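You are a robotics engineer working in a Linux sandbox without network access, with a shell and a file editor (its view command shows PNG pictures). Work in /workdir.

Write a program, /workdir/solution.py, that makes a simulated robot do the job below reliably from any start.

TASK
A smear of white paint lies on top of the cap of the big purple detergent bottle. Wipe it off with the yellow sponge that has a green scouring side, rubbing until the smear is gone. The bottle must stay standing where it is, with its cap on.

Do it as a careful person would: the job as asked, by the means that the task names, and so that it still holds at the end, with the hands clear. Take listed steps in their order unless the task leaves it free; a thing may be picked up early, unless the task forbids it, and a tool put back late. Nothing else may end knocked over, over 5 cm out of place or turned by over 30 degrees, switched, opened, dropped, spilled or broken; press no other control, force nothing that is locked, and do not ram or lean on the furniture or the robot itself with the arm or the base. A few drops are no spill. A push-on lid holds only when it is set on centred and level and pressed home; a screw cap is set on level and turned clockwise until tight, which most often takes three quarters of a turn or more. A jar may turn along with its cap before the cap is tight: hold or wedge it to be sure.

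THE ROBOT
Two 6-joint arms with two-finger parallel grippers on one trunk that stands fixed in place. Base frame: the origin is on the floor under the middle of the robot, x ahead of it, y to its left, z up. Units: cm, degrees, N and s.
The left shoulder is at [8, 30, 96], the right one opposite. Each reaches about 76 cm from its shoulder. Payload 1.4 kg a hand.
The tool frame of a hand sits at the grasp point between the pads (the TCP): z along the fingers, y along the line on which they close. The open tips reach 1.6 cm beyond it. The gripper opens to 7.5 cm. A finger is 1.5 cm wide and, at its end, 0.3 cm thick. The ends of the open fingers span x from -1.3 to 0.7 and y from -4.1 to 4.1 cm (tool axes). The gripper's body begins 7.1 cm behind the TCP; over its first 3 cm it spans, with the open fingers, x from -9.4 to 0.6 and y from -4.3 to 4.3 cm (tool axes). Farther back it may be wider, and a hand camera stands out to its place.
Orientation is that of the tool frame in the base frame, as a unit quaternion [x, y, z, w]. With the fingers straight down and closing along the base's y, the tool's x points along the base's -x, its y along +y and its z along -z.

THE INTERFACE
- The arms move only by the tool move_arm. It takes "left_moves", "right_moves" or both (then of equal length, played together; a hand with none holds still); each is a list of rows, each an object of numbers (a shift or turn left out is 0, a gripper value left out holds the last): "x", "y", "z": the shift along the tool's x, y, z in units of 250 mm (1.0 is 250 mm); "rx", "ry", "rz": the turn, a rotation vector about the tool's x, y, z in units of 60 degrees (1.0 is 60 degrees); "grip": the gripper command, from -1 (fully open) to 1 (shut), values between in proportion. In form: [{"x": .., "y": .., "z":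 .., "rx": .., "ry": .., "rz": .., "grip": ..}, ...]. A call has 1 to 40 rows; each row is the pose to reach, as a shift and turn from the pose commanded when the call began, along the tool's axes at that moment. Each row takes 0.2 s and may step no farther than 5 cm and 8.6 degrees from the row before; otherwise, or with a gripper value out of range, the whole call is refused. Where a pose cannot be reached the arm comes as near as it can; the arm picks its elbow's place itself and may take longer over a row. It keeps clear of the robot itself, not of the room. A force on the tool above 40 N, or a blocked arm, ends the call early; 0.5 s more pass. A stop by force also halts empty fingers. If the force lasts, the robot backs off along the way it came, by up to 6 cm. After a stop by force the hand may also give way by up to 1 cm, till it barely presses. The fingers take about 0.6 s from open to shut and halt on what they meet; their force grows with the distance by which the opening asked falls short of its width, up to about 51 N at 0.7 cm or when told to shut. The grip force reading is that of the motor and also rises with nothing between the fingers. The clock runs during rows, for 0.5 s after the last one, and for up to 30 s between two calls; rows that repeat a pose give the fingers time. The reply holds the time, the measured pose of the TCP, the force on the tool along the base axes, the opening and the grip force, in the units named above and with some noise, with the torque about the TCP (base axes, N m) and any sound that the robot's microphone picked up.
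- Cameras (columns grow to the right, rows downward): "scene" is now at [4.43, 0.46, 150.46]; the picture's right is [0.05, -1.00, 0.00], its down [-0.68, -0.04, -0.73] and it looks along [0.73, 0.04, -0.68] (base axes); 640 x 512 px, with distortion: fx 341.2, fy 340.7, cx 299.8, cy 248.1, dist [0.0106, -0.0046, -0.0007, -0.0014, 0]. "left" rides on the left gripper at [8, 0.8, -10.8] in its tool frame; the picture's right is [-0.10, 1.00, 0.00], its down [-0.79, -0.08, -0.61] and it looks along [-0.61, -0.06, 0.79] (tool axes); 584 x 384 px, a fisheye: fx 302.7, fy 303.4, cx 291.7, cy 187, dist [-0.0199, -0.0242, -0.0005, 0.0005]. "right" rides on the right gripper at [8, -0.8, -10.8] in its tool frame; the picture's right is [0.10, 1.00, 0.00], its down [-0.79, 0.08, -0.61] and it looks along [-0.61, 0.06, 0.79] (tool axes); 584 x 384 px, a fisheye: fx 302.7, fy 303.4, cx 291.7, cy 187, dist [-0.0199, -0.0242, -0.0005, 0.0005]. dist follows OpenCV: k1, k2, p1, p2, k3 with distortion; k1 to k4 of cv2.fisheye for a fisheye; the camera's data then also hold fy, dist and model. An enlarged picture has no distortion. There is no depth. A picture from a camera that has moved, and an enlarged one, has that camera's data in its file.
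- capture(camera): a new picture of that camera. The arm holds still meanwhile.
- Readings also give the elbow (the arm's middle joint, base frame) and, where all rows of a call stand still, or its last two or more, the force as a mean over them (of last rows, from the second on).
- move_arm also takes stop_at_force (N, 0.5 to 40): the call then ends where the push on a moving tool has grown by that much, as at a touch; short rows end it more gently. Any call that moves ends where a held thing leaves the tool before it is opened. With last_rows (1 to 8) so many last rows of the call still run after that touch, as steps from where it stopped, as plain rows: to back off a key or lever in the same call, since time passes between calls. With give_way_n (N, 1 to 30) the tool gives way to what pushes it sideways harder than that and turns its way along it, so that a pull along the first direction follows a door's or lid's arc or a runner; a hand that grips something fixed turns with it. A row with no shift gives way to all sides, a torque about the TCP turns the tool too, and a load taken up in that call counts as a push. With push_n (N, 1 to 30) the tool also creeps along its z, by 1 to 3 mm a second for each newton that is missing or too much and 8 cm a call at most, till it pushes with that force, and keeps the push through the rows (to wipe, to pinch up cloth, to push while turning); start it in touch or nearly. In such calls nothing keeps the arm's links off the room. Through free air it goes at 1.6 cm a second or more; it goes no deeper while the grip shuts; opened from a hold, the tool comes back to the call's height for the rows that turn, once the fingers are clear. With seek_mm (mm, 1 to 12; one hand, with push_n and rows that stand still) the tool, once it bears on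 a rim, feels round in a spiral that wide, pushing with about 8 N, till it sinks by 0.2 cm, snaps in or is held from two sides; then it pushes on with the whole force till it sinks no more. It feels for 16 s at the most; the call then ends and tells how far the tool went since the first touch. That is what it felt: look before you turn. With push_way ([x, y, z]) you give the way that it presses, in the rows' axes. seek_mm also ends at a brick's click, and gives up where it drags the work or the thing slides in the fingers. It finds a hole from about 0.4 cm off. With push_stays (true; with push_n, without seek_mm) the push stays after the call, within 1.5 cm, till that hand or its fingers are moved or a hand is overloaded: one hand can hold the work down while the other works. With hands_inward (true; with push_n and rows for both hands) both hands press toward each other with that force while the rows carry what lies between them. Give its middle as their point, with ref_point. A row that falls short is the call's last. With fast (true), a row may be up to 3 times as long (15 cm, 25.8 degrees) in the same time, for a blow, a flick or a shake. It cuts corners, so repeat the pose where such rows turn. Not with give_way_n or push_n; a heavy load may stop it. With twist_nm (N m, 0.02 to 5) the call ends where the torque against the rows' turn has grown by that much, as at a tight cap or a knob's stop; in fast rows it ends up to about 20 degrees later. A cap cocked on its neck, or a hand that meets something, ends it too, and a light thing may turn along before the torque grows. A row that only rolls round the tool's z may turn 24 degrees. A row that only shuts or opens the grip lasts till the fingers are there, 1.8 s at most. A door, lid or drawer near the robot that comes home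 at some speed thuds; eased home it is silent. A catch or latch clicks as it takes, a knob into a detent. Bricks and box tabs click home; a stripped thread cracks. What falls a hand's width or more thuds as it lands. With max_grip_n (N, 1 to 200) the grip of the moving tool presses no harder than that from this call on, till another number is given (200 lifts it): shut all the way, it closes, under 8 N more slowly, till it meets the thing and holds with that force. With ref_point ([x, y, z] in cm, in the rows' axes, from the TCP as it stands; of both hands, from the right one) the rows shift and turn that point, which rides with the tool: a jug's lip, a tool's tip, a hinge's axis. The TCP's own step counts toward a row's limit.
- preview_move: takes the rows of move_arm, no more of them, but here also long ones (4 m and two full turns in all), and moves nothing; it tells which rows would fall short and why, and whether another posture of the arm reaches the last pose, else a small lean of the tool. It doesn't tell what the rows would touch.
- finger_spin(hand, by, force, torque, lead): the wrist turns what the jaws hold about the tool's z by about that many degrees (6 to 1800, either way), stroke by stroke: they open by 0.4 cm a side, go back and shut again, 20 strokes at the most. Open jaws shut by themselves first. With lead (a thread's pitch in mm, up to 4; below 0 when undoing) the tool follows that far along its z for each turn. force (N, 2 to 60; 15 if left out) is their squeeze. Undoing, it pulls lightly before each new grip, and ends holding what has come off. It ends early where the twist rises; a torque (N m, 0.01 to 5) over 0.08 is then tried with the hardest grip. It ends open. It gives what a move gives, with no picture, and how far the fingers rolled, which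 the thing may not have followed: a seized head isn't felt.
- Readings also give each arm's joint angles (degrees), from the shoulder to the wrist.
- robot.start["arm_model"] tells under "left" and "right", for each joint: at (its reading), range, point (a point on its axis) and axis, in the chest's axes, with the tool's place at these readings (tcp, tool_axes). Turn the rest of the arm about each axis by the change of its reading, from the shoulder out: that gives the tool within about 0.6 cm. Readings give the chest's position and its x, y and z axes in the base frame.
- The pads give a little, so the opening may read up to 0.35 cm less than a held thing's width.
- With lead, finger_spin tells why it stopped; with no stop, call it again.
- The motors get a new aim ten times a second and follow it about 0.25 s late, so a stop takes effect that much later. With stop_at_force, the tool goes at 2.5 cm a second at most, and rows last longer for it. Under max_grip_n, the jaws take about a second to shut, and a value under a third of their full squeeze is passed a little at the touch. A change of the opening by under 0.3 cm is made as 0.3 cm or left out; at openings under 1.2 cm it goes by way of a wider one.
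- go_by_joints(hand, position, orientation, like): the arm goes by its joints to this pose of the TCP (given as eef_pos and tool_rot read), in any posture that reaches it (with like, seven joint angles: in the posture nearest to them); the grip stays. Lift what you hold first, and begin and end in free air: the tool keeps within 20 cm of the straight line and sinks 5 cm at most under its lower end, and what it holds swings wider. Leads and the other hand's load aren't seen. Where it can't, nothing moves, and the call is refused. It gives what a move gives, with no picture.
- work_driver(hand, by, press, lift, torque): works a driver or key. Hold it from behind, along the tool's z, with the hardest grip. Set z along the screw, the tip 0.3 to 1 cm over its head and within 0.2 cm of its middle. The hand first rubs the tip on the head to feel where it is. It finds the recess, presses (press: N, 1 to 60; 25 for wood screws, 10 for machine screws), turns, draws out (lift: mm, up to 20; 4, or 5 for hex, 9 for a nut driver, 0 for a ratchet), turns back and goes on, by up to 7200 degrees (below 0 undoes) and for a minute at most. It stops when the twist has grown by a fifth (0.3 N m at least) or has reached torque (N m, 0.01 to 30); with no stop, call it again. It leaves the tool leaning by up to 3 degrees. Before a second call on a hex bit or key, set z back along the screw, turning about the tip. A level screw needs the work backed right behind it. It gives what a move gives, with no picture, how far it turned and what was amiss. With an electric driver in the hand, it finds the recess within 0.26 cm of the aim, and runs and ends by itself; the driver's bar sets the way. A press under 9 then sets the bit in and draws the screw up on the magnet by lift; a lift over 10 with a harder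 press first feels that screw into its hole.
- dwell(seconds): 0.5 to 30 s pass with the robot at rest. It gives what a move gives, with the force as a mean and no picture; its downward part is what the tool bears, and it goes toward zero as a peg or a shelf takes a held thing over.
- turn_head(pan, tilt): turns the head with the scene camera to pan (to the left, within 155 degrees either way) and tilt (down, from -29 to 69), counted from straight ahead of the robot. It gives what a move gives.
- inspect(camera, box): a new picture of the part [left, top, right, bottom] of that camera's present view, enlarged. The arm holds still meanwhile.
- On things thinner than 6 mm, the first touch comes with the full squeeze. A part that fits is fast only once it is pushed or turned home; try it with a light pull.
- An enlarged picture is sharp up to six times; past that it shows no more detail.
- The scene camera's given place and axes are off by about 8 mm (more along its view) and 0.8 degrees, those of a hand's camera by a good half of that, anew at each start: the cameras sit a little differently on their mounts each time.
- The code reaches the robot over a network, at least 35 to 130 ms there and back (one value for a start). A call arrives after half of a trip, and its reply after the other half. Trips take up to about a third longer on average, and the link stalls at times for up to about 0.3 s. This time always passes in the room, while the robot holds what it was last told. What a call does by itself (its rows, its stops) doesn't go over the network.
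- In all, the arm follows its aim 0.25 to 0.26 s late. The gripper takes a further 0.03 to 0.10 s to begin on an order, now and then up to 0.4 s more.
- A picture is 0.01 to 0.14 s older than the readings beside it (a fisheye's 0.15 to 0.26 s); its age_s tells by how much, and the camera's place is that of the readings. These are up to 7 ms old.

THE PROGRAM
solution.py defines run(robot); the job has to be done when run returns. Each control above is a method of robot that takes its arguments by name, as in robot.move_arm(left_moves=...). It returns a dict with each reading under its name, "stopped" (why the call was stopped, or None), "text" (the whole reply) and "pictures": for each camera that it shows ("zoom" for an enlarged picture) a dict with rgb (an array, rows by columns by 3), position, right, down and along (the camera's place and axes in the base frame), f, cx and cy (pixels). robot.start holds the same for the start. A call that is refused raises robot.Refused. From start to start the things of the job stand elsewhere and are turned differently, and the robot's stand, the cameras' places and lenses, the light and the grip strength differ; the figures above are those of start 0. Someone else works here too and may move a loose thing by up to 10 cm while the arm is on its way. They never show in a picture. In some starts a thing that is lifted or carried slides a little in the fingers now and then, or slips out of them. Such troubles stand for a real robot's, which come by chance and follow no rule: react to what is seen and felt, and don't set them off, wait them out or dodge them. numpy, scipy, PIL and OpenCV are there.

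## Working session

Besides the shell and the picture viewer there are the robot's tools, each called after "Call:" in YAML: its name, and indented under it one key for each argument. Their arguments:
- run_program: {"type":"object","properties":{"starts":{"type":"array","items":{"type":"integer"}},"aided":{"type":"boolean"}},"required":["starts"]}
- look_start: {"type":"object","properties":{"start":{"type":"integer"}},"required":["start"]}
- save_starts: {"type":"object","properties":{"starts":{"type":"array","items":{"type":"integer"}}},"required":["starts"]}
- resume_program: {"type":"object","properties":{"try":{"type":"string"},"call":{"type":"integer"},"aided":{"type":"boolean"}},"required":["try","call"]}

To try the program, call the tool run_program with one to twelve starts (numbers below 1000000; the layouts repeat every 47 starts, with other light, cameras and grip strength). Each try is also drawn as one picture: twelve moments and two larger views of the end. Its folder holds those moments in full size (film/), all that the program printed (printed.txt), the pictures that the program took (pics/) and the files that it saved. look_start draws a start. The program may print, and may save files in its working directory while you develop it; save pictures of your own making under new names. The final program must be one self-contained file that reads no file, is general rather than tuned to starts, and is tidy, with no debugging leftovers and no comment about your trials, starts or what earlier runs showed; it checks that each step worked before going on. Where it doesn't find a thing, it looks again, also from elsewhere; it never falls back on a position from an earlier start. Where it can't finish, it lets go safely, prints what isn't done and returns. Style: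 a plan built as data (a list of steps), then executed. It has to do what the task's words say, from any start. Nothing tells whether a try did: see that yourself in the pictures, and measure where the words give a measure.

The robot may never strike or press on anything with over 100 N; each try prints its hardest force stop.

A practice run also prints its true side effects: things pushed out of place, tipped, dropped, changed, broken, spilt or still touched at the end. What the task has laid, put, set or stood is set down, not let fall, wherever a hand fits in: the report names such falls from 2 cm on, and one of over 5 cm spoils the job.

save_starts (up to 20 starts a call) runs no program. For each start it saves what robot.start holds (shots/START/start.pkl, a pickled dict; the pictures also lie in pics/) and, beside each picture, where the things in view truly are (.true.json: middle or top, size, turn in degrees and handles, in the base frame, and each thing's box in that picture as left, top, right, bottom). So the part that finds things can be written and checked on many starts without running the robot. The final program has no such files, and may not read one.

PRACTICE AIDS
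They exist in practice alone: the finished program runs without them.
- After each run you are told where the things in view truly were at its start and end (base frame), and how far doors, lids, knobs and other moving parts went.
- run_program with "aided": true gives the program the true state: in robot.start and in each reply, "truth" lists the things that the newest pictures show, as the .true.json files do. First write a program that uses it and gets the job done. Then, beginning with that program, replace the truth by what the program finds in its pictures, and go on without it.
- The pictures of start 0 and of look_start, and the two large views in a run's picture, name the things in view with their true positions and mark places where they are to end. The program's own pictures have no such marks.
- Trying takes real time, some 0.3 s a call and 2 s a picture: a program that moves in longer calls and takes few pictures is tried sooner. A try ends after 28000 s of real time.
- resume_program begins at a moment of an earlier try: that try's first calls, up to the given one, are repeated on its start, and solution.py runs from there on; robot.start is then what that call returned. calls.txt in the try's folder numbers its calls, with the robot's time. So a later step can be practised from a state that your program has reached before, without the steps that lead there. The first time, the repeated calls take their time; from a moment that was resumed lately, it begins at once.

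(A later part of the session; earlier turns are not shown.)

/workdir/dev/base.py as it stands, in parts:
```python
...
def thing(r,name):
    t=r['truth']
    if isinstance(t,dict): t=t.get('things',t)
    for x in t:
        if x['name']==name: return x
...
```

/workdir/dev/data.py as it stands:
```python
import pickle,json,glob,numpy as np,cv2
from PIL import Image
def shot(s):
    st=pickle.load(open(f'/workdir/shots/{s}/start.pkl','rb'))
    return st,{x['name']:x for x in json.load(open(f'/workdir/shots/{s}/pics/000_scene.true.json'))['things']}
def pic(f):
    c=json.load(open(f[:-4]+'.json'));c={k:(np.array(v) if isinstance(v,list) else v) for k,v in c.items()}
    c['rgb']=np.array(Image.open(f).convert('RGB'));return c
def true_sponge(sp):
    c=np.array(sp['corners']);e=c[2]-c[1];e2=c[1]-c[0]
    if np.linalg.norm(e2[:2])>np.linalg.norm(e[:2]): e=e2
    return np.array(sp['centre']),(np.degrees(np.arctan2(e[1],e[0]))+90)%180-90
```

View /workdir/dev/m.jpg

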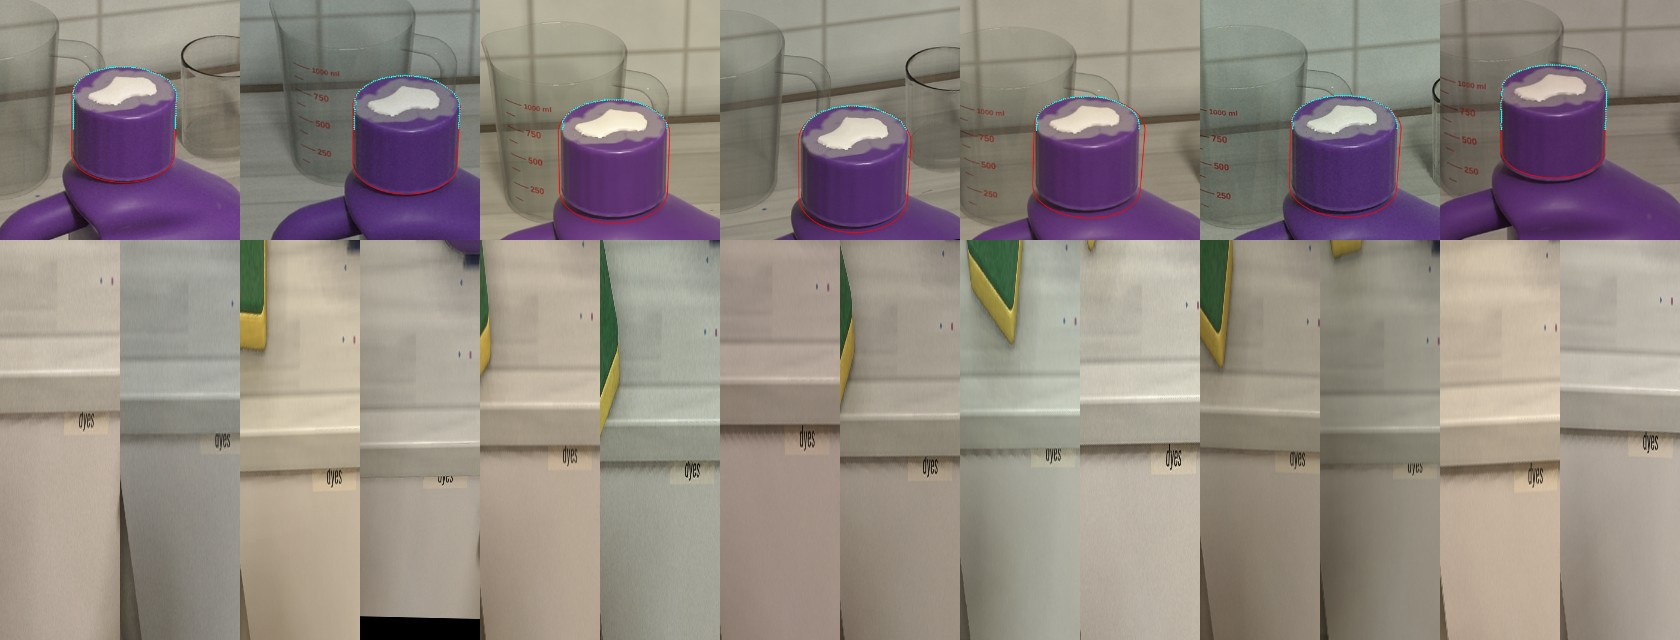

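```bash
cd /workdir/dev; cat > p1.py <<'E'
"""Wipe the paint off the detergent bottle's cap with the sponge.

The cap is within reach of a nearly level hand only, and a level hand can take the sponge flat
only at the counter's front edge, where its camera hangs clear.  So the left hand brings the sponge
to that edge, the right hand takes it there and rubs the cap, and the sponge goes back the same way.

Units are cm and degrees, in the base frame.  The head camera gives the layout; each hand makes
its last approach by its own camera, because its readings are a centimetre or two off.
"""
from collections import namedtuple

import cv2
import numpy as np
from scipy.optimize import least_squares
from scipy.spatial.transform import Rotation

# Sizes of the things.
SPONGE = np.array([9.4, 6.4, 3.25])
SCOURER = 0.83
CAP_RADIUS, CAP_HEIGHT = 2.8, 4.0
BOTTLE_RADIUS, BOTTLE_HEIGHT = 8.5, 28.6
USUAL_COUNTER_HEIGHT = 90.0

# The arms: link lengths, joint ranges, and the outline of an open finger in the tool frame.
UPPER_ARM, FOREARM, WRIST, PALM, CRANK, ELBOW_KINK = 26.4, 25.23, 7.39, 16.65, 4.35, 13.76
JOINT_LOW = np.array([-148, -88, -99, 2, -88, 2, -118])
JOINT_HIGH = np.array([173, 118, 99, 175, 88, 178, 118])
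FINGER = np.array([[0.37, 4.7, -1.0], [0.62, 3.95, 1.6], [0.47, 3.75, 1.6],
                   [-0.43, 3.75, 1.55], [-2.18, 3.75, -0.5]])
FINGERTIP = np.array([0.4, 0.0, 1.6])
OPEN = 7.5

UP = np.array([0.0, 0.0, 1.0])
FLAT = np.array([1.0, 1.0, 0.0])


class Trouble(Exception):
    """A step did not come out as it should."""


# ---------------------------------------------------------------- geometry

def norm(v):
    return float(np.linalg.norm(v))


def unit(v):
    return np.asarray(v, float) / max(norm(v), 1e-9)


def wrap(angle, period=360):
    return (angle + period / 2) % period - period / 2


def toward(heading):
    return np.array([np.cos(np.radians(heading)), np.sin(np.radians(heading)), 0.0])


def heading_of(v):
    return float(np.degrees(np.arctan2(v[1], v[0])))


def rotation(degrees):
    return Rotation.from_rotvec(np.asarray(degrees, float), degrees=True).as_matrix()


def turn_of(R):
    return Rotation.from_matrix(R).as_rotvec(degrees=True)


def aim(heading, pitch):
    """Tool axes with the fingers toward heading, pitched below level, the camera underneath."""
    return rotation(heading * UP) @ rotation([0, 90 + pitch, 0])


def between(a, b, step=3.0, turn=7.0):
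    """Poses along the straight line from pose a to pose b, without a."""
    swivel = turn_of(a[1].T @ b[1])
    n = int(max(1, np.ceil(norm(b[0] - a[0]) / step), np.ceil(norm(swivel) / turn)))
    return [(a[0] + (b[0] - a[0]) * k / n, a[1] @ rotation(swivel * k / n)) for k in range(1, n + 1)]


# ---------------------------------------------------------------- pictures

def lens(cam):
    K = np.array([[cam["f"], 0, cam["cx"]], [0, cam.get("fy", cam["f"]), cam["cy"]], [0, 0, 1.0]])
    axes = np.array([cam["right"], cam["down"], cam["along"]], float)
    return K, np.array(cam.get("dist", np.zeros(4)), float), axes


def project(cam, points):
    points = np.asarray(points, float)
    K, k, axes = lens(cam)
    d = (points.reshape(-1, 3) - cam["position"]) @ axes.T
    if cam.get("model") == "fisheye":
        r = np.hypot(d[:, 0], d[:, 1]) + 1e-9
        t = np.minimum(np.arctan2(r, d[:, 2]), 1.4)
        xy = d[:, :2] * (t * np.polyval([*k[::-1], 1], t * t) / r)[:, None]
    else:
        xy = d[:, :2] / np.maximum(d[:, 2:], 1e-3)
        q = np.minimum((xy ** 2).sum(1), 3)
        xy = xy * (1 + k[0] * q + k[1] * q * q)[:, None]
    return (xy * np.diag(K)[:2] + K[:2, 2]).reshape(points.shape[:-1] + (2,))


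def rays(cam, pixels):
    K, k, axes = lens(cam)
    model = cv2.fisheye if cam.get("model") == "fisheye" else cv2
    xy = model.undistortPoints(np.asarray(pixels, float).reshape(-1, 1, 2), K, k).reshape(-1, 2)
    d = np.c_[xy, np.ones(len(xy))] @ axes
    return d / np.linalg.norm(d, axis=1, keepdims=True)


def at_height(cam, pixel, z):
    d = rays(cam, pixel)[0]
    return cam["position"] + d * (z - cam["position"][2]) / min(d[2], -1e-3)


def pick_pixels(image, pixels):
    pixels = pixels.astype(np.float32)
    return cv2.remap(image, pixels[..., 0], pixels[..., 1], cv2.INTER_LINEAR)


def colour_cast(cam):
    if "cast" in cam:
        return cam["cast"]
    p = cam["rgb"][::4, ::4].reshape(-1, 3).astype(float)
    top = p.max(1)
    grey = p[(top > 70) & (top < 245) & (p.min(1) > 0.72 * top)]
    return np.median(grey / grey.mean(1, keepdims=True), axis=0) if len(grey) > 200 else np.ones(3)


def facing(cam, point, radius, size=400):
    """The picture redrawn upright and undistorted, showing the given radius around a point."""
    along = unit(point - cam["position"])
    right = unit(np.cross(along, UP))
    down = np.cross(along, right)
    f = size / 2 / min(radius / norm(point - cam["position"]), 1.2)
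    u, v = np.meshgrid(*[(np.arange(size) - size / 2) / f] * 2)
    sights = cam["position"] + along + u[..., None] * right + v[..., None] * down
    return dict(rgb=pick_pixels(cam["rgb"], project(cam, sights)), cast=colour_cast(cam),
                position=cam["position"], right=right, down=down, along=along,
                f=f, cx=size / 2, cy=size / 2)


def excess(a, b):
    return (a - b) / (a + b + 10)


def colours(cam, blur=1.2):
    r, g, b = cv2.split(cv2.GaussianBlur((cam["rgb"] / colour_cast(cam)).astype(np.float32), (0, 0), blur))
    green = (excess(g, r) > 0.05) & (excess(g, b) > 0.035)
    yellow = (excess(g, b) > 0.2) & (excess(r, g) < 0.36 * excess(g, b)) & ~green
    return dict(green=green, yellow=yellow, purple=(excess(b, g) > 0.06) & (excess(r, g) > 0.02))


def grow(mask, k):
    return cv2.dilate(mask.astype(np.uint8), cv2.getStructuringElement(cv2.MORPH_ELLIPSE, (2 * k + 1,) * 2)) > 0


def shrink(mask, k):
    return ~grow(~mask, k)


def blobs(mask, least):
    """The connected parts of a mask, largest first."""
    _, labels, stats, _ = cv2.connectedComponentsWithStats(mask.astype(np.uint8))
    return [labels == i for i in np.argsort(-stats[:, 4]) if i and stats[i, 4] >= least]


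def middle(mask):
    return np.argwhere(mask).mean(0)[::-1]


def outline(view, mask, skip=False, step=4):
    """Pixels along a mask's border, other than at the picture's rim or where skip is set."""
    skip = skip | grow(view["rgb"].max(2) == 0, 4)
    chains = cv2.findContours(mask.astype(np.uint8), cv2.RETR_EXTERNAL, cv2.CHAIN_APPROX_NONE)[0]
    p = np.vstack(chains)[::step, 0] if chains else np.zeros((0, 2), int)
    return p[~skip[p[:, 1], p[:, 0]]].astype(float)


def silhouette(view, solid):
    mask = np.zeros(view["rgb"].shape[:2], np.uint8)
    corners = np.clip(project(view, solid), -5e3, 5e3).round().astype(np.int32)
    cv2.fillConvexPoly(mask, cv2.convexHull(corners), 1)
    return mask > 0


def off_silhouette(view, solid, pixels):
    """How far pixels lie outside the silhouette of a convex solid."""
    uv = project(view, solid)
    hull = uv[cv2.convexHull(uv.astype(np.float32), returnPoints=False)[:, 0]]
    edge = np.roll(hull, -1, 0) - hull
    normal = np.c_[edge[:, 1], -edge[:, 0]] / (np.linalg.norm(edge, axis=1, keepdims=True) + 1e-12)
    return (pixels @ normal.T - (normal * hull).sum(1)).max(1)


def fit_pose(misfit, p, R, spread):
    """The pose near (p, R) with the least misfit, and the share of the outline that it explains."""
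    def pose(x):
        return p + x[:3], rotation(x[3:]) @ R

    def cost(x, soft):
        return np.r_[soft * np.arcsinh(misfit(*pose(x)) / soft), x / spread]

    x = np.zeros(6)
    for soft in (5.0, 0.6):
        x = least_squares(cost, x, args=(soft,), x_scale=[1, 1, 1, 10, 10, 10], max_nfev=25).x
    return (*pose(x), float(np.mean(abs(misfit(*pose(x))) < 3.5)))


def rounded_slab(low, high, length, width, corner, bevels):
    """Points on a box with rounded corners and bevelled lower and upper edges."""
    a = np.radians(np.linspace(0, 90, 5 if corner < 1 else 13))
    under, over = bevels
    rings = [(low, under), (low + 0.3 * under, 0.3 * under), (low + under, 0),
             (high - over, 0), (high - 0.3 * over, 0.3 * over), (high, over)]
    return np.unique(np.vstack([
        np.c_[sx * (length / 2 - corner + (corner - inset) * np.cos(a)),
              sy * (width / 2 - corner + (corner - inset) * np.sin(a)), np.full(len(a), z)]
        for z, inset in rings for sx in (1, -1) for sy in (1, -1)]).round(4), axis=0)


# ---------------------------------------------------------------- finding the things

HALF = SPONGE / 2
SEAM = HALF[2] - SCOURER
SPONGE_SOLID = rounded_slab(-HALF[2], HALF[2], *SPONGE[:2], 0.75, (0.15, 0.25))
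GREEN_SOLID = rounded_slab(SEAM, HALF[2], *SPONGE[:2], 0.75, (0.0, 0.25))
YELLOW_SOLID = rounded_slab(-HALF[2], SEAM, *SPONGE[:2], 0.75, (0.15, 0.0))
CAP_SOLID = rounded_slab(-CAP_HEIGHT, 0, 2 * CAP_RADIUS, 2 * CAP_RADIUS, CAP_RADIUS, (0.0, 0.2))
LIES = {"green up": np.eye(3), "yellow up": rotation([180, 0, 0]),
        "on its side": rotation([90, 0, 0]), "on its end": rotation([0, 90, 0])}


class Sponge(namedtuple("Sponge", "p R lie")):
    """The sponge's middle, its axes (length, width, toward the green side) and how it lies."""

    @property
    def ground(self):
        """Axes of its footprint: along, across, up."""
        return self.R @ LIES[self.lie].T

    @property
    def heading(self):
        return heading_of(self.ground[:, 0])

    @property
    def height(self):
        return float(abs(LIES[self.lie][2]) @ SPONGE)


def sponge_spots(cam, counter):
    """Places on the counter where a wide picture shows something like the sponge, best first."""
    c = colours(cam, 0.6)
    spots = []
    for mask in blobs(shrink(grow(c["green"] | c["yellow"], 1), 1), 30)[:25]:
        p = at_height(cam, middle(mask), counter + 2)
        area = mask.sum() * ((p - cam["position"]) @ cam["along"] / cam["f"]) ** 2
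        yellow = c["yellow"][mask].mean()
        if 12 < area < 130 and yellow > 0.03 and 25 < p[0] < 100 and abs(p[1]) < 75:
            spots.append((abs(np.log(area / 60)) + (yellow > 0.97), p))
    return [p for _, p in sorted(spots, key=lambda spot: spot[0])]


def sponge_mask(view, c):
    n = len(view["rgb"])
    core = np.hypot(*(np.indices((n, n)) - n / 2)) < n / 4.5
    parts = [m for m in blobs(shrink(grow(c["green"] | c["yellow"], 2), 2), n * n / 400)
             if (m & core).any() and (m & c["yellow"]).any()]
    return max(parts, key=lambda m: (m & core).sum(), default=None)


def green_in_front(cam, p, R):
    return (cam["position"] - p) @ R[:, 2] > SEAM


def likeness(view, c, mask, p, R):
    """How well a sponge at this pose matches the mask and its two colours, from 0 to 1."""
    whole = silhouette(view, SPONGE_SOLID @ R.T + p) & (view["rgb"].max(2) > 0)
    if green_in_front(view, p, R):
        green = silhouette(view, GREEN_SOLID @ R.T + p)
    else:
        green = ~silhouette(view, YELLOW_SOLID @ R.T + p)
    return (whole & mask & (green == c["green"])).sum() / max((whole | mask).sum(), 1)


def guess_sponge(cam, spot, counter):
    """A rough pose for the sponge near a spot, from trying each way that it can lie."""
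    view = facing(cam, spot, 9, 120)
    c = colours(view, 0.6)
    mask = sponge_mask(view, c)
    if mask is None:
        return None
    guesses = []
    for lie, R in LIES.items():
        p = at_height(view, middle(mask), counter + abs(R[2]) @ HALF)
        guesses += [Sponge(p, rotation(yaw * UP) @ R, lie)
                    for yaw in range(0, 180 if lie.endswith("up") else 360, 15)]
    return max(guesses, key=lambda s: likeness(view, c, mask, s.p, s.R))


def fit_sponge(cam, guess, tilt=4.0, from_below=False):
    """The sponge's exact pose near a guess, or None. From below, the counter hides its foot."""
    view = facing(cam, guess.p, 8.5)
    c = colours(view)
    mask = sponge_mask(view, c)
    if mask is None:
        return None
    foot = from_below and grow(mask & ~np.roll(mask, -6, 0) & np.roll(mask, 6, 1) & np.roll(mask, -6, 1), 7)
    rim = outline(view, mask, foot)
    seam = outline(view, c["green"] & mask, ~grow(c["yellow"] & mask, 3) | ~shrink(mask, 4))
    if len(rim) < 30:
        return None
    layer = GREEN_SOLID if green_in_front(cam, guess.p, guess.R) else YELLOW_SOLID

    def misfit(p, R):
        return np.r_[off_silhouette(view, SPONGE_SOLID @ R.T + p, rim),
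                     off_silhouette(view, layer @ R.T + p, seam)]

    p, R, share = fit_pose(misfit, guess.p, guess.R, [6, 6, 6, tilt, tilt, tilt if from_below else 90])
    good = share > 0.75 and likeness(view, c, mask, p, R) > (0.35 if from_below else 0.8)
    return Sponge(p, R, guess.lie) if good else None


def cap_spot(cam, counter):
    """Roughly where a wide picture shows the top of the largest purple thing."""
    for mask in blobs(colours(cam, 0.6)["purple"], 800)[:1]:
        pixels = np.argwhere(mask)[:, ::-1]
        top = pixels[np.argsort(-rays(cam, pixels)[:, 2])[:12]]
        if top[:, 1].min() > 3:
            p = at_height(cam, top.mean(0), counter + BOTTLE_HEIGHT)
            return p - CAP_RADIUS * unit((p - cam["position"]) * FLAT)
    return None


def fit_cap(cam, guess, tilt=4.0):
    """The middle of the cap's top near a guess, or None."""
    radius, size = 6.5, 400
    scale = size / 2 / radius
    for centred in (False, True):
        view = facing(cam, guess - UP, radius, size)
        parts = blobs(shrink(grow(colours(view, 1.6)["purple"], 4), 4), 3000)
        if not parts:
            return None
        y, x = np.nonzero(parts[0])
        crown = x[y < y.min() + CAP_RADIUS * scale]
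        expected = project(view, CAP_SOLID + guess)
        guess = guess + ((crown.min() + crown.max()) / 2 - expected[:, 0].mean()) / scale * view["right"] \
                      + (y.min() - expected[:, 1].min()) / scale * view["down"]
    from_above = cam["position"][2] > guess[2] + 5
    rim = outline(view, parts[0], step=3)
    rim = rim[rim[:, 1] < project(view, guess - (1.8 if from_above else 2.8) * UP)[1]]
    if len(rim) < 30:
        return None
    p, _, share = fit_pose(lambda p, R: off_silhouette(view, CAP_SOLID @ R.T + p, rim),
                           guess, np.eye(3), [6, 6, 6, tilt, tilt, 1])
    return p if share > 0.75 else None


def fit_edge(cam, point):
    """The point of the counter's front edge beside this one: a bright bevel over a darker face."""
    grey = np.log(cam["rgb"].mean(2).astype(np.float32) + 5)
    x, y = np.meshgrid(np.arange(7, -7, -0.05), np.arange(-9, 9, 0.2), indexing="ij")
    best = (0.0, None)
    for slope in np.arange(-0.1, 0.101, 0.01):
        strip = pick_pixels(grey, project(cam, point + np.stack([x + slope * y, y, 0 * x], -1)))
        shade = np.median(strip, axis=1)
        for i in range(10, len(shade) - 26):
            score = shade[i - 2:i + 1].mean() - 0.3 * shade[i - 10:i - 5].mean() - 0.7 * shade[i + 6:i + 26].max()
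            if score > best[0] and shade[i - 10:i + 26].min() > 3.5:
                best = (score, point + [x[i, 0], 0, 0])
    return best[1] if best[0] > 0.025 else None


def fit_mount(cam, p, R):
    """How far from their place (tool axes) a hand's camera sees the open fingers, or None."""
    grey = np.log(cv2.GaussianBlur(cam["rgb"].mean(2).astype(np.float32), (0, 0), 1.0) + 10)
    points, normals = [], []
    for side in (1, -1):
        corners = p + (FINGER * [1, side, 1]) @ R.T
        for a, b, n in zip(corners, corners[1:], (10, 3, 3, 10)):
            along = unit(project(cam, b) - project(cam, a))
            points += [a + (b - a) * (k + 0.5) / n for k in range(n)]
            normals += [side * np.array([-along[1], along[0]])] * n
    points, normals, shift = np.array(points), np.array(normals), np.zeros(3)
    for n, step, gap in ((12, 0.15, 3.0), (4, 0.06, 1.5), (3, 0.02, 1.0)):
        shifts = shift + np.stack(np.meshgrid(*[np.arange(-n, n + 1) * step] * 3), -1).reshape(-1, 3)
        uv = project(cam, points + (shifts @ R.T)[:, None])
        contrast = pick_pixels(grey, uv + gap * normals) - pick_pixels(grey, uv - gap * normals)
        score = np.clip(contrast, -0.2, 0.5).mean(1)
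        shift = shifts[score.argmax()]
    return shift if score.max() > 0.25 else None
E
cat > t5.py <<'E'
exec(open('p1.py').read())
from data import *
np.set_printoptions(precision=2,suppress=True,linewidth=200)
print(aim(0,90).round(2))
for d in sorted(glob.glob('../runs/00[89]_*')):
    r=pickle.load(open(d+'/z_sponge.pkl','rb'));cam=r['pictures']['zoom'];s=int(d.split('start')[1]);st,t=shot(s)
    C,a=true_sponge(t['sponge']);B=np.array(t['laundry detergent']['centre']);B[2]=118.6
    S=fit_sponge(cam,guess_sponge(cam,C+[1,-1,0],90),1)
    cam=pickle.load(open(d+'/z_cap.pkl','rb'))['pictures']['zoom'];b=fit_cap(cam,cap_spot(st['pictures']['scene'],90),1)
    cam=pickle.load(open(d+'/z_edge.pkl','rb'))['pictures']['zoom'];e=fit_edge(cam,np.array([b[0]-13,b[1]+14,S.p[2]-HALF[2]]))
    print(s,S.p-C,'%.1f'%wrap(S.heading-a,180),b-B-(S.p-C),'edge',None if e is None else round(e[0]-B[0]-(S.p-C)[0],2))
cam=pic('../runs/007_start27/pics/009_right.png');st,t=shot(27)
c0=pic('../runs/007_start27/pics/000_right.png');R0=Rotation.from_quat(st['right_tool_rot']).as_matrix();m=fit_mount(c0,np.array(st['right_eef_pos']),R0);print(m)
cam['position']-=aim(31,8)@m
S=fit_sponge(cam,Sponge(np.array([51.4,11.4,91.6]),rotation(31*UP),'green up'),from_below=True);print(S and (S.p,turn_of(S.R)))
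cam=pic('../runs/007_start27/pics/037_right.png');cam['position']-=aim(20,8)@m;print(fit_cap(cam,np.array([60,-10,118.6])))
E
python3 t5.py
```

```text
[[-1.  0.  0.]
 [ 0.  1.  0.]
 [-0.  0. -1.]]
15 [2.27 0.84 0.23] 0.9 [-0.62 -0.3   0.19] edge -14.02
2 [ 1.26 -1.5   0.11] -0.5 [-1.06  0.06  0.46] edge -14.06
0 [-0.08  0.32 -0.86] 0.3 [ 0.03 -0.02  0.22] edge -13.82
1 [-1.08  1.11 -0.53] 0.4 [-0.1  -0.34  0.07] edge -13.8
10 [ 1.48  0.54 -1.12] 0.4 [-0.22 -0.02 -0.01] edge -13.87
11 [ 0.45 -0.23 -0.88] 0.3 [-0.44  0.07  0.37] edge -13.89
12 [1.19 1.6  1.21] 0.2 [-0.62 -0.22  0.  ] edge -14.07
3 [ 0.58  0.71 -0.61] -0.2 [-0.48  0.08  0.41] edge -13.88
4 [ 0.4   0.13 -0.02] -0.0 [-0.5   0.01  0.4 ] edge -13.9
5 [ 0.35 -0.21  0.96] 1.0 [-0.67  0.02  0.4 ] edge -13.97
6 [ 0.09 -0.59  0.67] -0.2 [-0.44 -0.39 -0.04] edge -14.04
7 [-0.07 -0.64 -0.93] 0.5 [-0.11  0.02  0.35] edge -13.81
8 [ 0.81  0.05 -1.06] 1.2 [-0.36 -0.15  0.3 ] edge -13.96
9 [ 1.75  0.69 -0.04] -1.1 [-0.94 -0.13  0.3 ] edge -14.09
[ 0.54  0.04 -0.16]
(array([52.86, 11.45, 89.14]), array([-2.43,  8.08, 31.56]))
[ 61.35 -10.22 116.98]
```

```bash
cd /workdir; ls dev runs; cat dev/p1.py
```

```text
dev:
base.py
col.py
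data.py
e1.py
e2.py
e3.py
e4.py
e5.py
kin.py
m.jpg
m0.jpg
m1.jpg
mk.sh
mont.py
p1.py
reach.py
survey.py
t1.py
t2.py
t3.py
t4.py
t5.py
top.py
vis.py

runs:
004_start16
005_start16
006_start16
007_start27
008_start15
008_start2
009_start0
009_start1
009_start10
009_start11
009_start12
009_start3
009_start4
009_start5
009_start6
009_start7
009_start8
009_start9
"""Wipe the paint off the detergent bottle's cap with the sponge.

The cap is within reach of a nearly level hand only, and a level hand can take the sponge flat
only at the counter's front edge, where its camera hangs clear.  So the left hand brings the sponge
to that edge, the right hand takes it there and rubs the cap, and the sponge goes back the same way.

Units are cm and degrees, in the base frame.  The head camera gives the layout; each hand makes
its last approach by its own camera, because its readings are a centimetre or two off.
"""
from collections import namedtuple

import cv2
import numpy as np
from scipy.optimize import least_squares
from scipy.spatial.transform import Rotation

# Sizes of the things.
SPONGE = np.array([9.4, 6.4, 3.25])
SCOURER = 0.83
CAP_RADIUS, CAP_HEIGHT = 2.8, 4.0
BOTTLE_RADIUS, BOTTLE_HEIGHT = 8.5, 28.6
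USUAL_COUNTER_HEIGHT = 90.0

# The arms: link lengths, joint ranges, and the outline of an open finger in the tool frame.
UPPER_ARM, FOREARM, WRIST, PALM, CRANK, ELBOW_KINK = 26.4, 25.23, 7.39, 16.65, 4.35, 13.76
JOINT_LOW = np.array([-148, -88, -99, 2, -88, 2, -118])
JOINT_HIGH = np.array([173, 118, 99, 175, 88, 178, 118])
FINGER = np.array([[0.37, 4.7, -1.0], [0.62, 3.95, 1.6], [0.47, 3.75, 1.6],
                   [-0.43, 3.75, 1.55], [-2.18, 3.75, -0.5]])
FINGERTIP = np.array([0.4, 0.0, 1.6])
OPEN = 7.5

UP = np.array([0.0, 0.0, 1.0])
FLAT = np.array([1.0, 1.0, 0.0])


class Trouble(Exception):
    """A step did not come out as it should."""


# ---------------------------------------------------------------- geometry

def norm(v):
    return float(np.linalg.norm(v))


def unit(v):
    return np.asarray(v, float) / max(norm(v), 1e-9)


def wrap(angle, period=360):
    return (angle + period / 2) % period - period / 2


def toward(heading):
    return np.array([np.cos(np.radians(heading)), np.sin(np.radians(heading)), 0.0])


def heading_of(v):
    return float(np.degrees(np.arctan2(v[1], v[0])))


def rotation(degrees):
    return Rotation.from_rotvec(np.asarray(degrees, float), degrees=True).as_matrix()


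def turn_of(R):
    return Rotation.from_matrix(R).as_rotvec(degrees=True)


def aim(heading, pitch):
    """Tool axes with the fingers toward heading, pitched below level, the camera underneath."""
    return rotation(heading * UP) @ rotation([0, 90 + pitch, 0])


def between(a, b, step=3.0, turn=7.0):
    """Poses along the straight line from pose a to pose b, without a."""
    swivel = turn_of(a[1].T @ b[1])
    n = int(max(1, np.ceil(norm(b[0] - a[0]) / step), np.ceil(norm(swivel) / turn)))
    return [(a[0] + (b[0] - a[0]) * k / n, a[1] @ rotation(swivel * k / n)) for k in range(1, n + 1)]


# ---------------------------------------------------------------- pictures

def lens(cam):
    K = np.array([[cam["f"], 0, cam["cx"]], [0, cam.get("fy", cam["f"]), cam["cy"]], [0, 0, 1.0]])
    axes = np.array([cam["right"], cam["down"], cam["along"]], float)
    return K, np.array(cam.get("dist", np.zeros(4)), float), axes


def project(cam, points):
    points = np.asarray(points, float)
    K, k, axes = lens(cam)
    d = (points.reshape(-1, 3) - cam["position"]) @ axes.T
    if cam.get("model") == "fisheye":
        r = np.hypot(d[:, 0], d[:, 1]) + 1e-9
        t = np.minimum(np.arctan2(r, d[:, 2]), 1.4)
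        xy = d[:, :2] * (t * np.polyval([*k[::-1], 1], t * t) / r)[:, None]
    else:
        xy = d[:, :2] / np.maximum(d[:, 2:], 1e-3)
        q = np.minimum((xy ** 2).sum(1), 3)
        xy = xy * (1 + k[0] * q + k[1] * q * q)[:, None]
    return (xy * np.diag(K)[:2] + K[:2, 2]).reshape(points.shape[:-1] + (2,))


def rays(cam, pixels):
    K, k, axes = lens(cam)
    model = cv2.fisheye if cam.get("model") == "fisheye" else cv2
    xy = model.undistortPoints(np.asarray(pixels, float).reshape(-1, 1, 2), K, k).reshape(-1, 2)
    d = np.c_[xy, np.ones(len(xy))] @ axes
    return d / np.linalg.norm(d, axis=1, keepdims=True)


def at_height(cam, pixel, z):
    d = rays(cam, pixel)[0]
    return cam["position"] + d * (z - cam["position"][2]) / min(d[2], -1e-3)


def pick_pixels(image, pixels):
    pixels = pixels.astype(np.float32)
    return cv2.remap(image, pixels[..., 0], pixels[..., 1], cv2.INTER_LINEAR)


def colour_cast(cam):
    if "cast" in cam:
        return cam["cast"]
    p = cam["rgb"][::4, ::4].reshape(-1, 3).astype(float)
    top = p.max(1)
    grey = p[(top > 70) & (top < 245) & (p.min(1) > 0.72 * top)]
    return np.median(grey / grey.mean(1, keepdims=True), axis=0) if len(grey) > 200 else np.ones(3)


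def facing(cam, point, radius, size=400):
    """The picture redrawn upright and undistorted, showing the given radius around a point."""
    along = unit(point - cam["position"])
    right = unit(np.cross(along, UP))
    down = np.cross(along, right)
    f = size / 2 / min(radius / norm(point - cam["position"]), 1.2)
    u, v = np.meshgrid(*[(np.arange(size) - size / 2) / f] * 2)
    sights = cam["position"] + along + u[..., None] * right + v[..., None] * down
    return dict(rgb=pick_pixels(cam["rgb"], project(cam, sights)), cast=colour_cast(cam),
                position=cam["position"], right=right, down=down, along=along,
                f=f, cx=size / 2, cy=size / 2)


def excess(a, b):
    return (a - b) / (a + b + 10)


def colours(cam, blur=1.2):
    r, g, b = cv2.split(cv2.GaussianBlur((cam["rgb"] / colour_cast(cam)).astype(np.float32), (0, 0), blur))
    green = (excess(g, r) > 0.05) & (excess(g, b) > 0.035)
    yellow = (excess(g, b) > 0.2) & (excess(r, g) < 0.36 * excess(g, b)) & ~green
    return dict(green=green, yellow=yellow, purple=(excess(b, g) > 0.06) & (excess(r, g) > 0.02))


def grow(mask, k):
    return cv2.dilate(mask.astype(np.uint8), cv2.getStructuringElement(cv2.MORPH_ELLIPSE, (2 * k + 1,) * 2)) > 0


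def shrink(mask, k):
    return ~grow(~mask, k)


def blobs(mask, least):
    """The connected parts of a mask, largest first."""
    _, labels, stats, _ = cv2.connectedComponentsWithStats(mask.astype(np.uint8))
    return [labels == i for i in np.argsort(-stats[:, 4]) if i and stats[i, 4] >= least]


def middle(mask):
    return np.argwhere(mask).mean(0)[::-1]


def outline(view, mask, skip=False, step=4):
    """Pixels along a mask's border, other than at the picture's rim or where skip is set."""
    skip = skip | grow(view["rgb"].max(2) == 0, 4)
    chains = cv2.findContours(mask.astype(np.uint8), cv2.RETR_EXTERNAL, cv2.CHAIN_APPROX_NONE)[0]
    p = np.vstack(chains)[::step, 0] if chains else np.zeros((0, 2), int)
    return p[~skip[p[:, 1], p[:, 0]]].astype(float)


def silhouette(view, solid):
    mask = np.zeros(view["rgb"].shape[:2], np.uint8)
    corners = np.clip(project(view, solid), -5e3, 5e3).round().astype(np.int32)
    cv2.fillConvexPoly(mask, cv2.convexHull(corners), 1)
    return mask > 0


def off_silhouette(view, solid, pixels):
    """How far pixels lie outside the silhouette of a convex solid."""
    uv = project(view, solid)
    hull = uv[cv2.convexHull(uv.astype(np.float32), returnPoints=False)[:, 0]]
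    edge = np.roll(hull, -1, 0) - hull
    normal = np.c_[edge[:, 1], -edge[:, 0]] / (np.linalg.norm(edge, axis=1, keepdims=True) + 1e-12)
    return (pixels @ normal.T - (normal * hull).sum(1)).max(1)


def fit_pose(misfit, p, R, spread):
    """The pose near (p, R) with the least misfit, and the share of the outline that it explains."""
    def pose(x):
        return p + x[:3], rotation(x[3:]) @ R

    def cost(x, soft):
        return np.r_[soft * np.arcsinh(misfit(*pose(x)) / soft), x / spread]

    x = np.zeros(6)
    for soft in (5.0, 0.6):
        x = least_squares(cost, x, args=(soft,), x_scale=[1, 1, 1, 10, 10, 10], max_nfev=25).x
    return (*pose(x), float(np.mean(abs(misfit(*pose(x))) < 3.5)))


def rounded_slab(low, high, length, width, corner, bevels):
    """Points on a box with rounded corners and bevelled lower and upper edges."""
    a = np.radians(np.linspace(0, 90, 5 if corner < 1 else 13))
    under, over = bevels
    rings = [(low, under), (low + 0.3 * under, 0.3 * under), (low + under, 0),
             (high - over, 0), (high - 0.3 * over, 0.3 * over), (high, over)]
    return np.unique(np.vstack([
        np.c_[sx * (length / 2 - corner + (corner - inset) * np.cos(a)),
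              sy * (width / 2 - corner + (corner - inset) * np.sin(a)), np.full(len(a), z)]
        for z, inset in rings for sx in (1, -1) for sy in (1, -1)]).round(4), axis=0)


# ---------------------------------------------------------------- finding the things

HALF = SPONGE / 2
SEAM = HALF[2] - SCOURER
SPONGE_SOLID = rounded_slab(-HALF[2], HALF[2], *SPONGE[:2], 0.75, (0.15, 0.25))
GREEN_SOLID = rounded_slab(SEAM, HALF[2], *SPONGE[:2], 0.75, (0.0, 0.25))
YELLOW_SOLID = rounded_slab(-HALF[2], SEAM, *SPONGE[:2], 0.75, (0.15, 0.0))
CAP_SOLID = rounded_slab(-CAP_HEIGHT, 0, 2 * CAP_RADIUS, 2 * CAP_RADIUS, CAP_RADIUS, (0.0, 0.2))
LIES = {"green up": np.eye(3), "yellow up": rotation([180, 0, 0]),
        "on its side": rotation([90, 0, 0]), "on its end": rotation([0, 90, 0])}


class Sponge(namedtuple("Sponge", "p R lie")):
    """The sponge's middle, its axes (length, width, toward the green side) and how it lies."""

    @property
    def ground(self):
        """Axes of its footprint: along, across, up."""
        return self.R @ LIES[self.lie].T

    @property
    def heading(self):
        return heading_of(self.ground[:, 0])

    @property
    def height(self):
        return float(abs(LIES[self.lie][2]) @ SPONGE)


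def sponge_spots(cam, counter):
    """Places on the counter where a wide picture shows something like the sponge, best first."""
    c = colours(cam, 0.6)
    spots = []
    for mask in blobs(shrink(grow(c["green"] | c["yellow"], 1), 1), 30)[:25]:
        p = at_height(cam, middle(mask), counter + 2)
        area = mask.sum() * ((p - cam["position"]) @ cam["along"] / cam["f"]) ** 2
        yellow = c["yellow"][mask].mean()
        if 12 < area < 130 and yellow > 0.03 and 25 < p[0] < 100 and abs(p[1]) < 75:
            spots.append((abs(np.log(area / 60)) + (yellow > 0.97), p))
    return [p for _, p in sorted(spots, key=lambda spot: spot[0])]


def sponge_mask(view, c):
    n = len(view["rgb"])
    core = np.hypot(*(np.indices((n, n)) - n / 2)) < n / 4.5
    parts = [m for m in blobs(shrink(grow(c["green"] | c["yellow"], 2), 2), n * n / 400)
             if (m & core).any() and (m & c["yellow"]).any()]
    return max(parts, key=lambda m: (m & core).sum(), default=None)


def green_in_front(cam, p, R):
    return (cam["position"] - p) @ R[:, 2] > SEAM


def likeness(view, c, mask, p, R):
    """How well a sponge at this pose matches the mask and its two colours, from 0 to 1."""
    whole = silhouette(view, SPONGE_SOLID @ R.T + p) & (view["rgb"].max(2) > 0)
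    if green_in_front(view, p, R):
        green = silhouette(view, GREEN_SOLID @ R.T + p)
    else:
        green = ~silhouette(view, YELLOW_SOLID @ R.T + p)
    return (whole & mask & (green == c["green"])).sum() / max((whole | mask).sum(), 1)


def guess_sponge(cam, spot, counter):
    """A rough pose for the sponge near a spot, from trying each way that it can lie."""
    view = facing(cam, spot, 9, 120)
    c = colours(view, 0.6)
    mask = sponge_mask(view, c)
    if mask is None:
        return None
    guesses = []
    for lie, R in LIES.items():
        p = at_height(view, middle(mask), counter + abs(R[2]) @ HALF)
        guesses += [Sponge(p, rotation(yaw * UP) @ R, lie)
                    for yaw in range(0, 180 if lie.endswith("up") else 360, 15)]
    return max(guesses, key=lambda s: likeness(view, c, mask, s.p, s.R))


def fit_sponge(cam, guess, tilt=4.0, from_below=False):
    """The sponge's exact pose near a guess, or None. From below, the counter hides its foot."""
    view = facing(cam, guess.p, 8.5)
    c = colours(view)
    mask = sponge_mask(view, c)
    if mask is None:
        return None
    foot = from_below and grow(mask & ~np.roll(mask, -6, 0) & np.roll(mask, 6, 1) & np.roll(mask, -6, 1), 7)
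    rim = outline(view, mask, foot)
    seam = outline(view, c["green"] & mask, ~grow(c["yellow"] & mask, 3) | ~shrink(mask, 4))
    if len(rim) < 30:
        return None
    layer = GREEN_SOLID if green_in_front(cam, guess.p, guess.R) else YELLOW_SOLID

    def misfit(p, R):
        return np.r_[off_silhouette(view, SPONGE_SOLID @ R.T + p, rim),
                     off_silhouette(view, layer @ R.T + p, seam)]

    p, R, share = fit_pose(misfit, guess.p, guess.R, [6, 6, 6, tilt, tilt, tilt if from_below else 90])
    good = share > 0.75 and likeness(view, c, mask, p, R) > (0.35 if from_below else 0.8)
    return Sponge(p, R, guess.lie) if good else None


def cap_spot(cam, counter):
    """Roughly where a wide picture shows the top of the largest purple thing."""
    for mask in blobs(colours(cam, 0.6)["purple"], 800)[:1]:
        pixels = np.argwhere(mask)[:, ::-1]
        top = pixels[np.argsort(-rays(cam, pixels)[:, 2])[:12]]
        if top[:, 1].min() > 3:
            p = at_height(cam, top.mean(0), counter + BOTTLE_HEIGHT)
            return p - CAP_RADIUS * unit((p - cam["position"]) * FLAT)
    return None


def fit_cap(cam, guess, tilt=4.0):
    """The middle of the cap's top near a guess, or None."""
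    radius, size = 6.5, 400
    scale = size / 2 / radius
    for centred in (False, True):
        view = facing(cam, guess - UP, radius, size)
        parts = blobs(shrink(grow(colours(view, 1.6)["purple"], 4), 4), 3000)
        if not parts:
            return None
        y, x = np.nonzero(parts[0])
        crown = x[y < y.min() + CAP_RADIUS * scale]
        expected = project(view, CAP_SOLID + guess)
        guess = guess + ((crown.min() + crown.max()) / 2 - expected[:, 0].mean()) / scale * view["right"] \
                      + (y.min() - expected[:, 1].min()) / scale * view["down"]
    from_above = cam["position"][2] > guess[2] + 5
    rim = outline(view, parts[0], step=3)
    rim = rim[rim[:, 1] < project(view, guess - (1.8 if from_above else 2.8) * UP)[1]]
    if len(rim) < 30:
        return None
    p, _, share = fit_pose(lambda p, R: off_silhouette(view, CAP_SOLID @ R.T + p, rim),
                           guess, np.eye(3), [6, 6, 6, tilt, tilt, 1])
    return p if share > 0.75 else None


def fit_edge(cam, point):
    """The point of the counter's front edge beside this one: a bright bevel over a darker face."""
    grey = np.log(cam["rgb"].mean(2).astype(np.float32) + 5)
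    x, y = np.meshgrid(np.arange(7, -7, -0.05), np.arange(-9, 9, 0.2), indexing="ij")
    best = (0.0, None)
    for slope in np.arange(-0.1, 0.101, 0.01):
        strip = pick_pixels(grey, project(cam, point + np.stack([x + slope * y, y, 0 * x], -1)))
        shade = np.median(strip, axis=1)
        for i in range(10, len(shade) - 26):
            score = shade[i - 2:i + 1].mean() - 0.3 * shade[i - 10:i - 5].mean() - 0.7 * shade[i + 6:i + 26].max()
            if score > best[0] and shade[i - 10:i + 26].min() > 3.5:
                best = (score, point + [x[i, 0], 0, 0])
    return best[1] if best[0] > 0.025 else None


def fit_mount(cam, p, R):
    """How far from their place (tool axes) a hand's camera sees the open fingers, or None."""
    grey = np.log(cv2.GaussianBlur(cam["rgb"].mean(2).astype(np.float32), (0, 0), 1.0) + 10)
    points, normals = [], []
    for side in (1, -1):
        corners = p + (FINGER * [1, side, 1]) @ R.T
        for a, b, n in zip(corners, corners[1:], (10, 3, 3, 10)):
            along = unit(project(cam, b) - project(cam, a))
            points += [a + (b - a) * (k + 0.5) / n for k in range(n)]
            normals += [side * np.array([-along[1], along[0]])] * n
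    points, normals, shift = np.array(points), np.array(normals), np.zeros(3)
    for n, step, gap in ((12, 0.15, 3.0), (4, 0.06, 1.5), (3, 0.02, 1.0)):
        shifts = shift + np.stack(np.meshgrid(*[np.arange(-n, n + 1) * step] * 3), -1).reshape(-1, 3)
        uv = project(cam, points + (shifts @ R.T)[:, None])
        contrast = pick_pixels(grey, uv + gap * normals) - pick_pixels(grey, uv - gap * normals)
        score = np.clip(contrast, -0.2, 0.5).mean(1)
        shift = shifts[score.argmax()]
    return shift if score.max() > 0.25 else None
```

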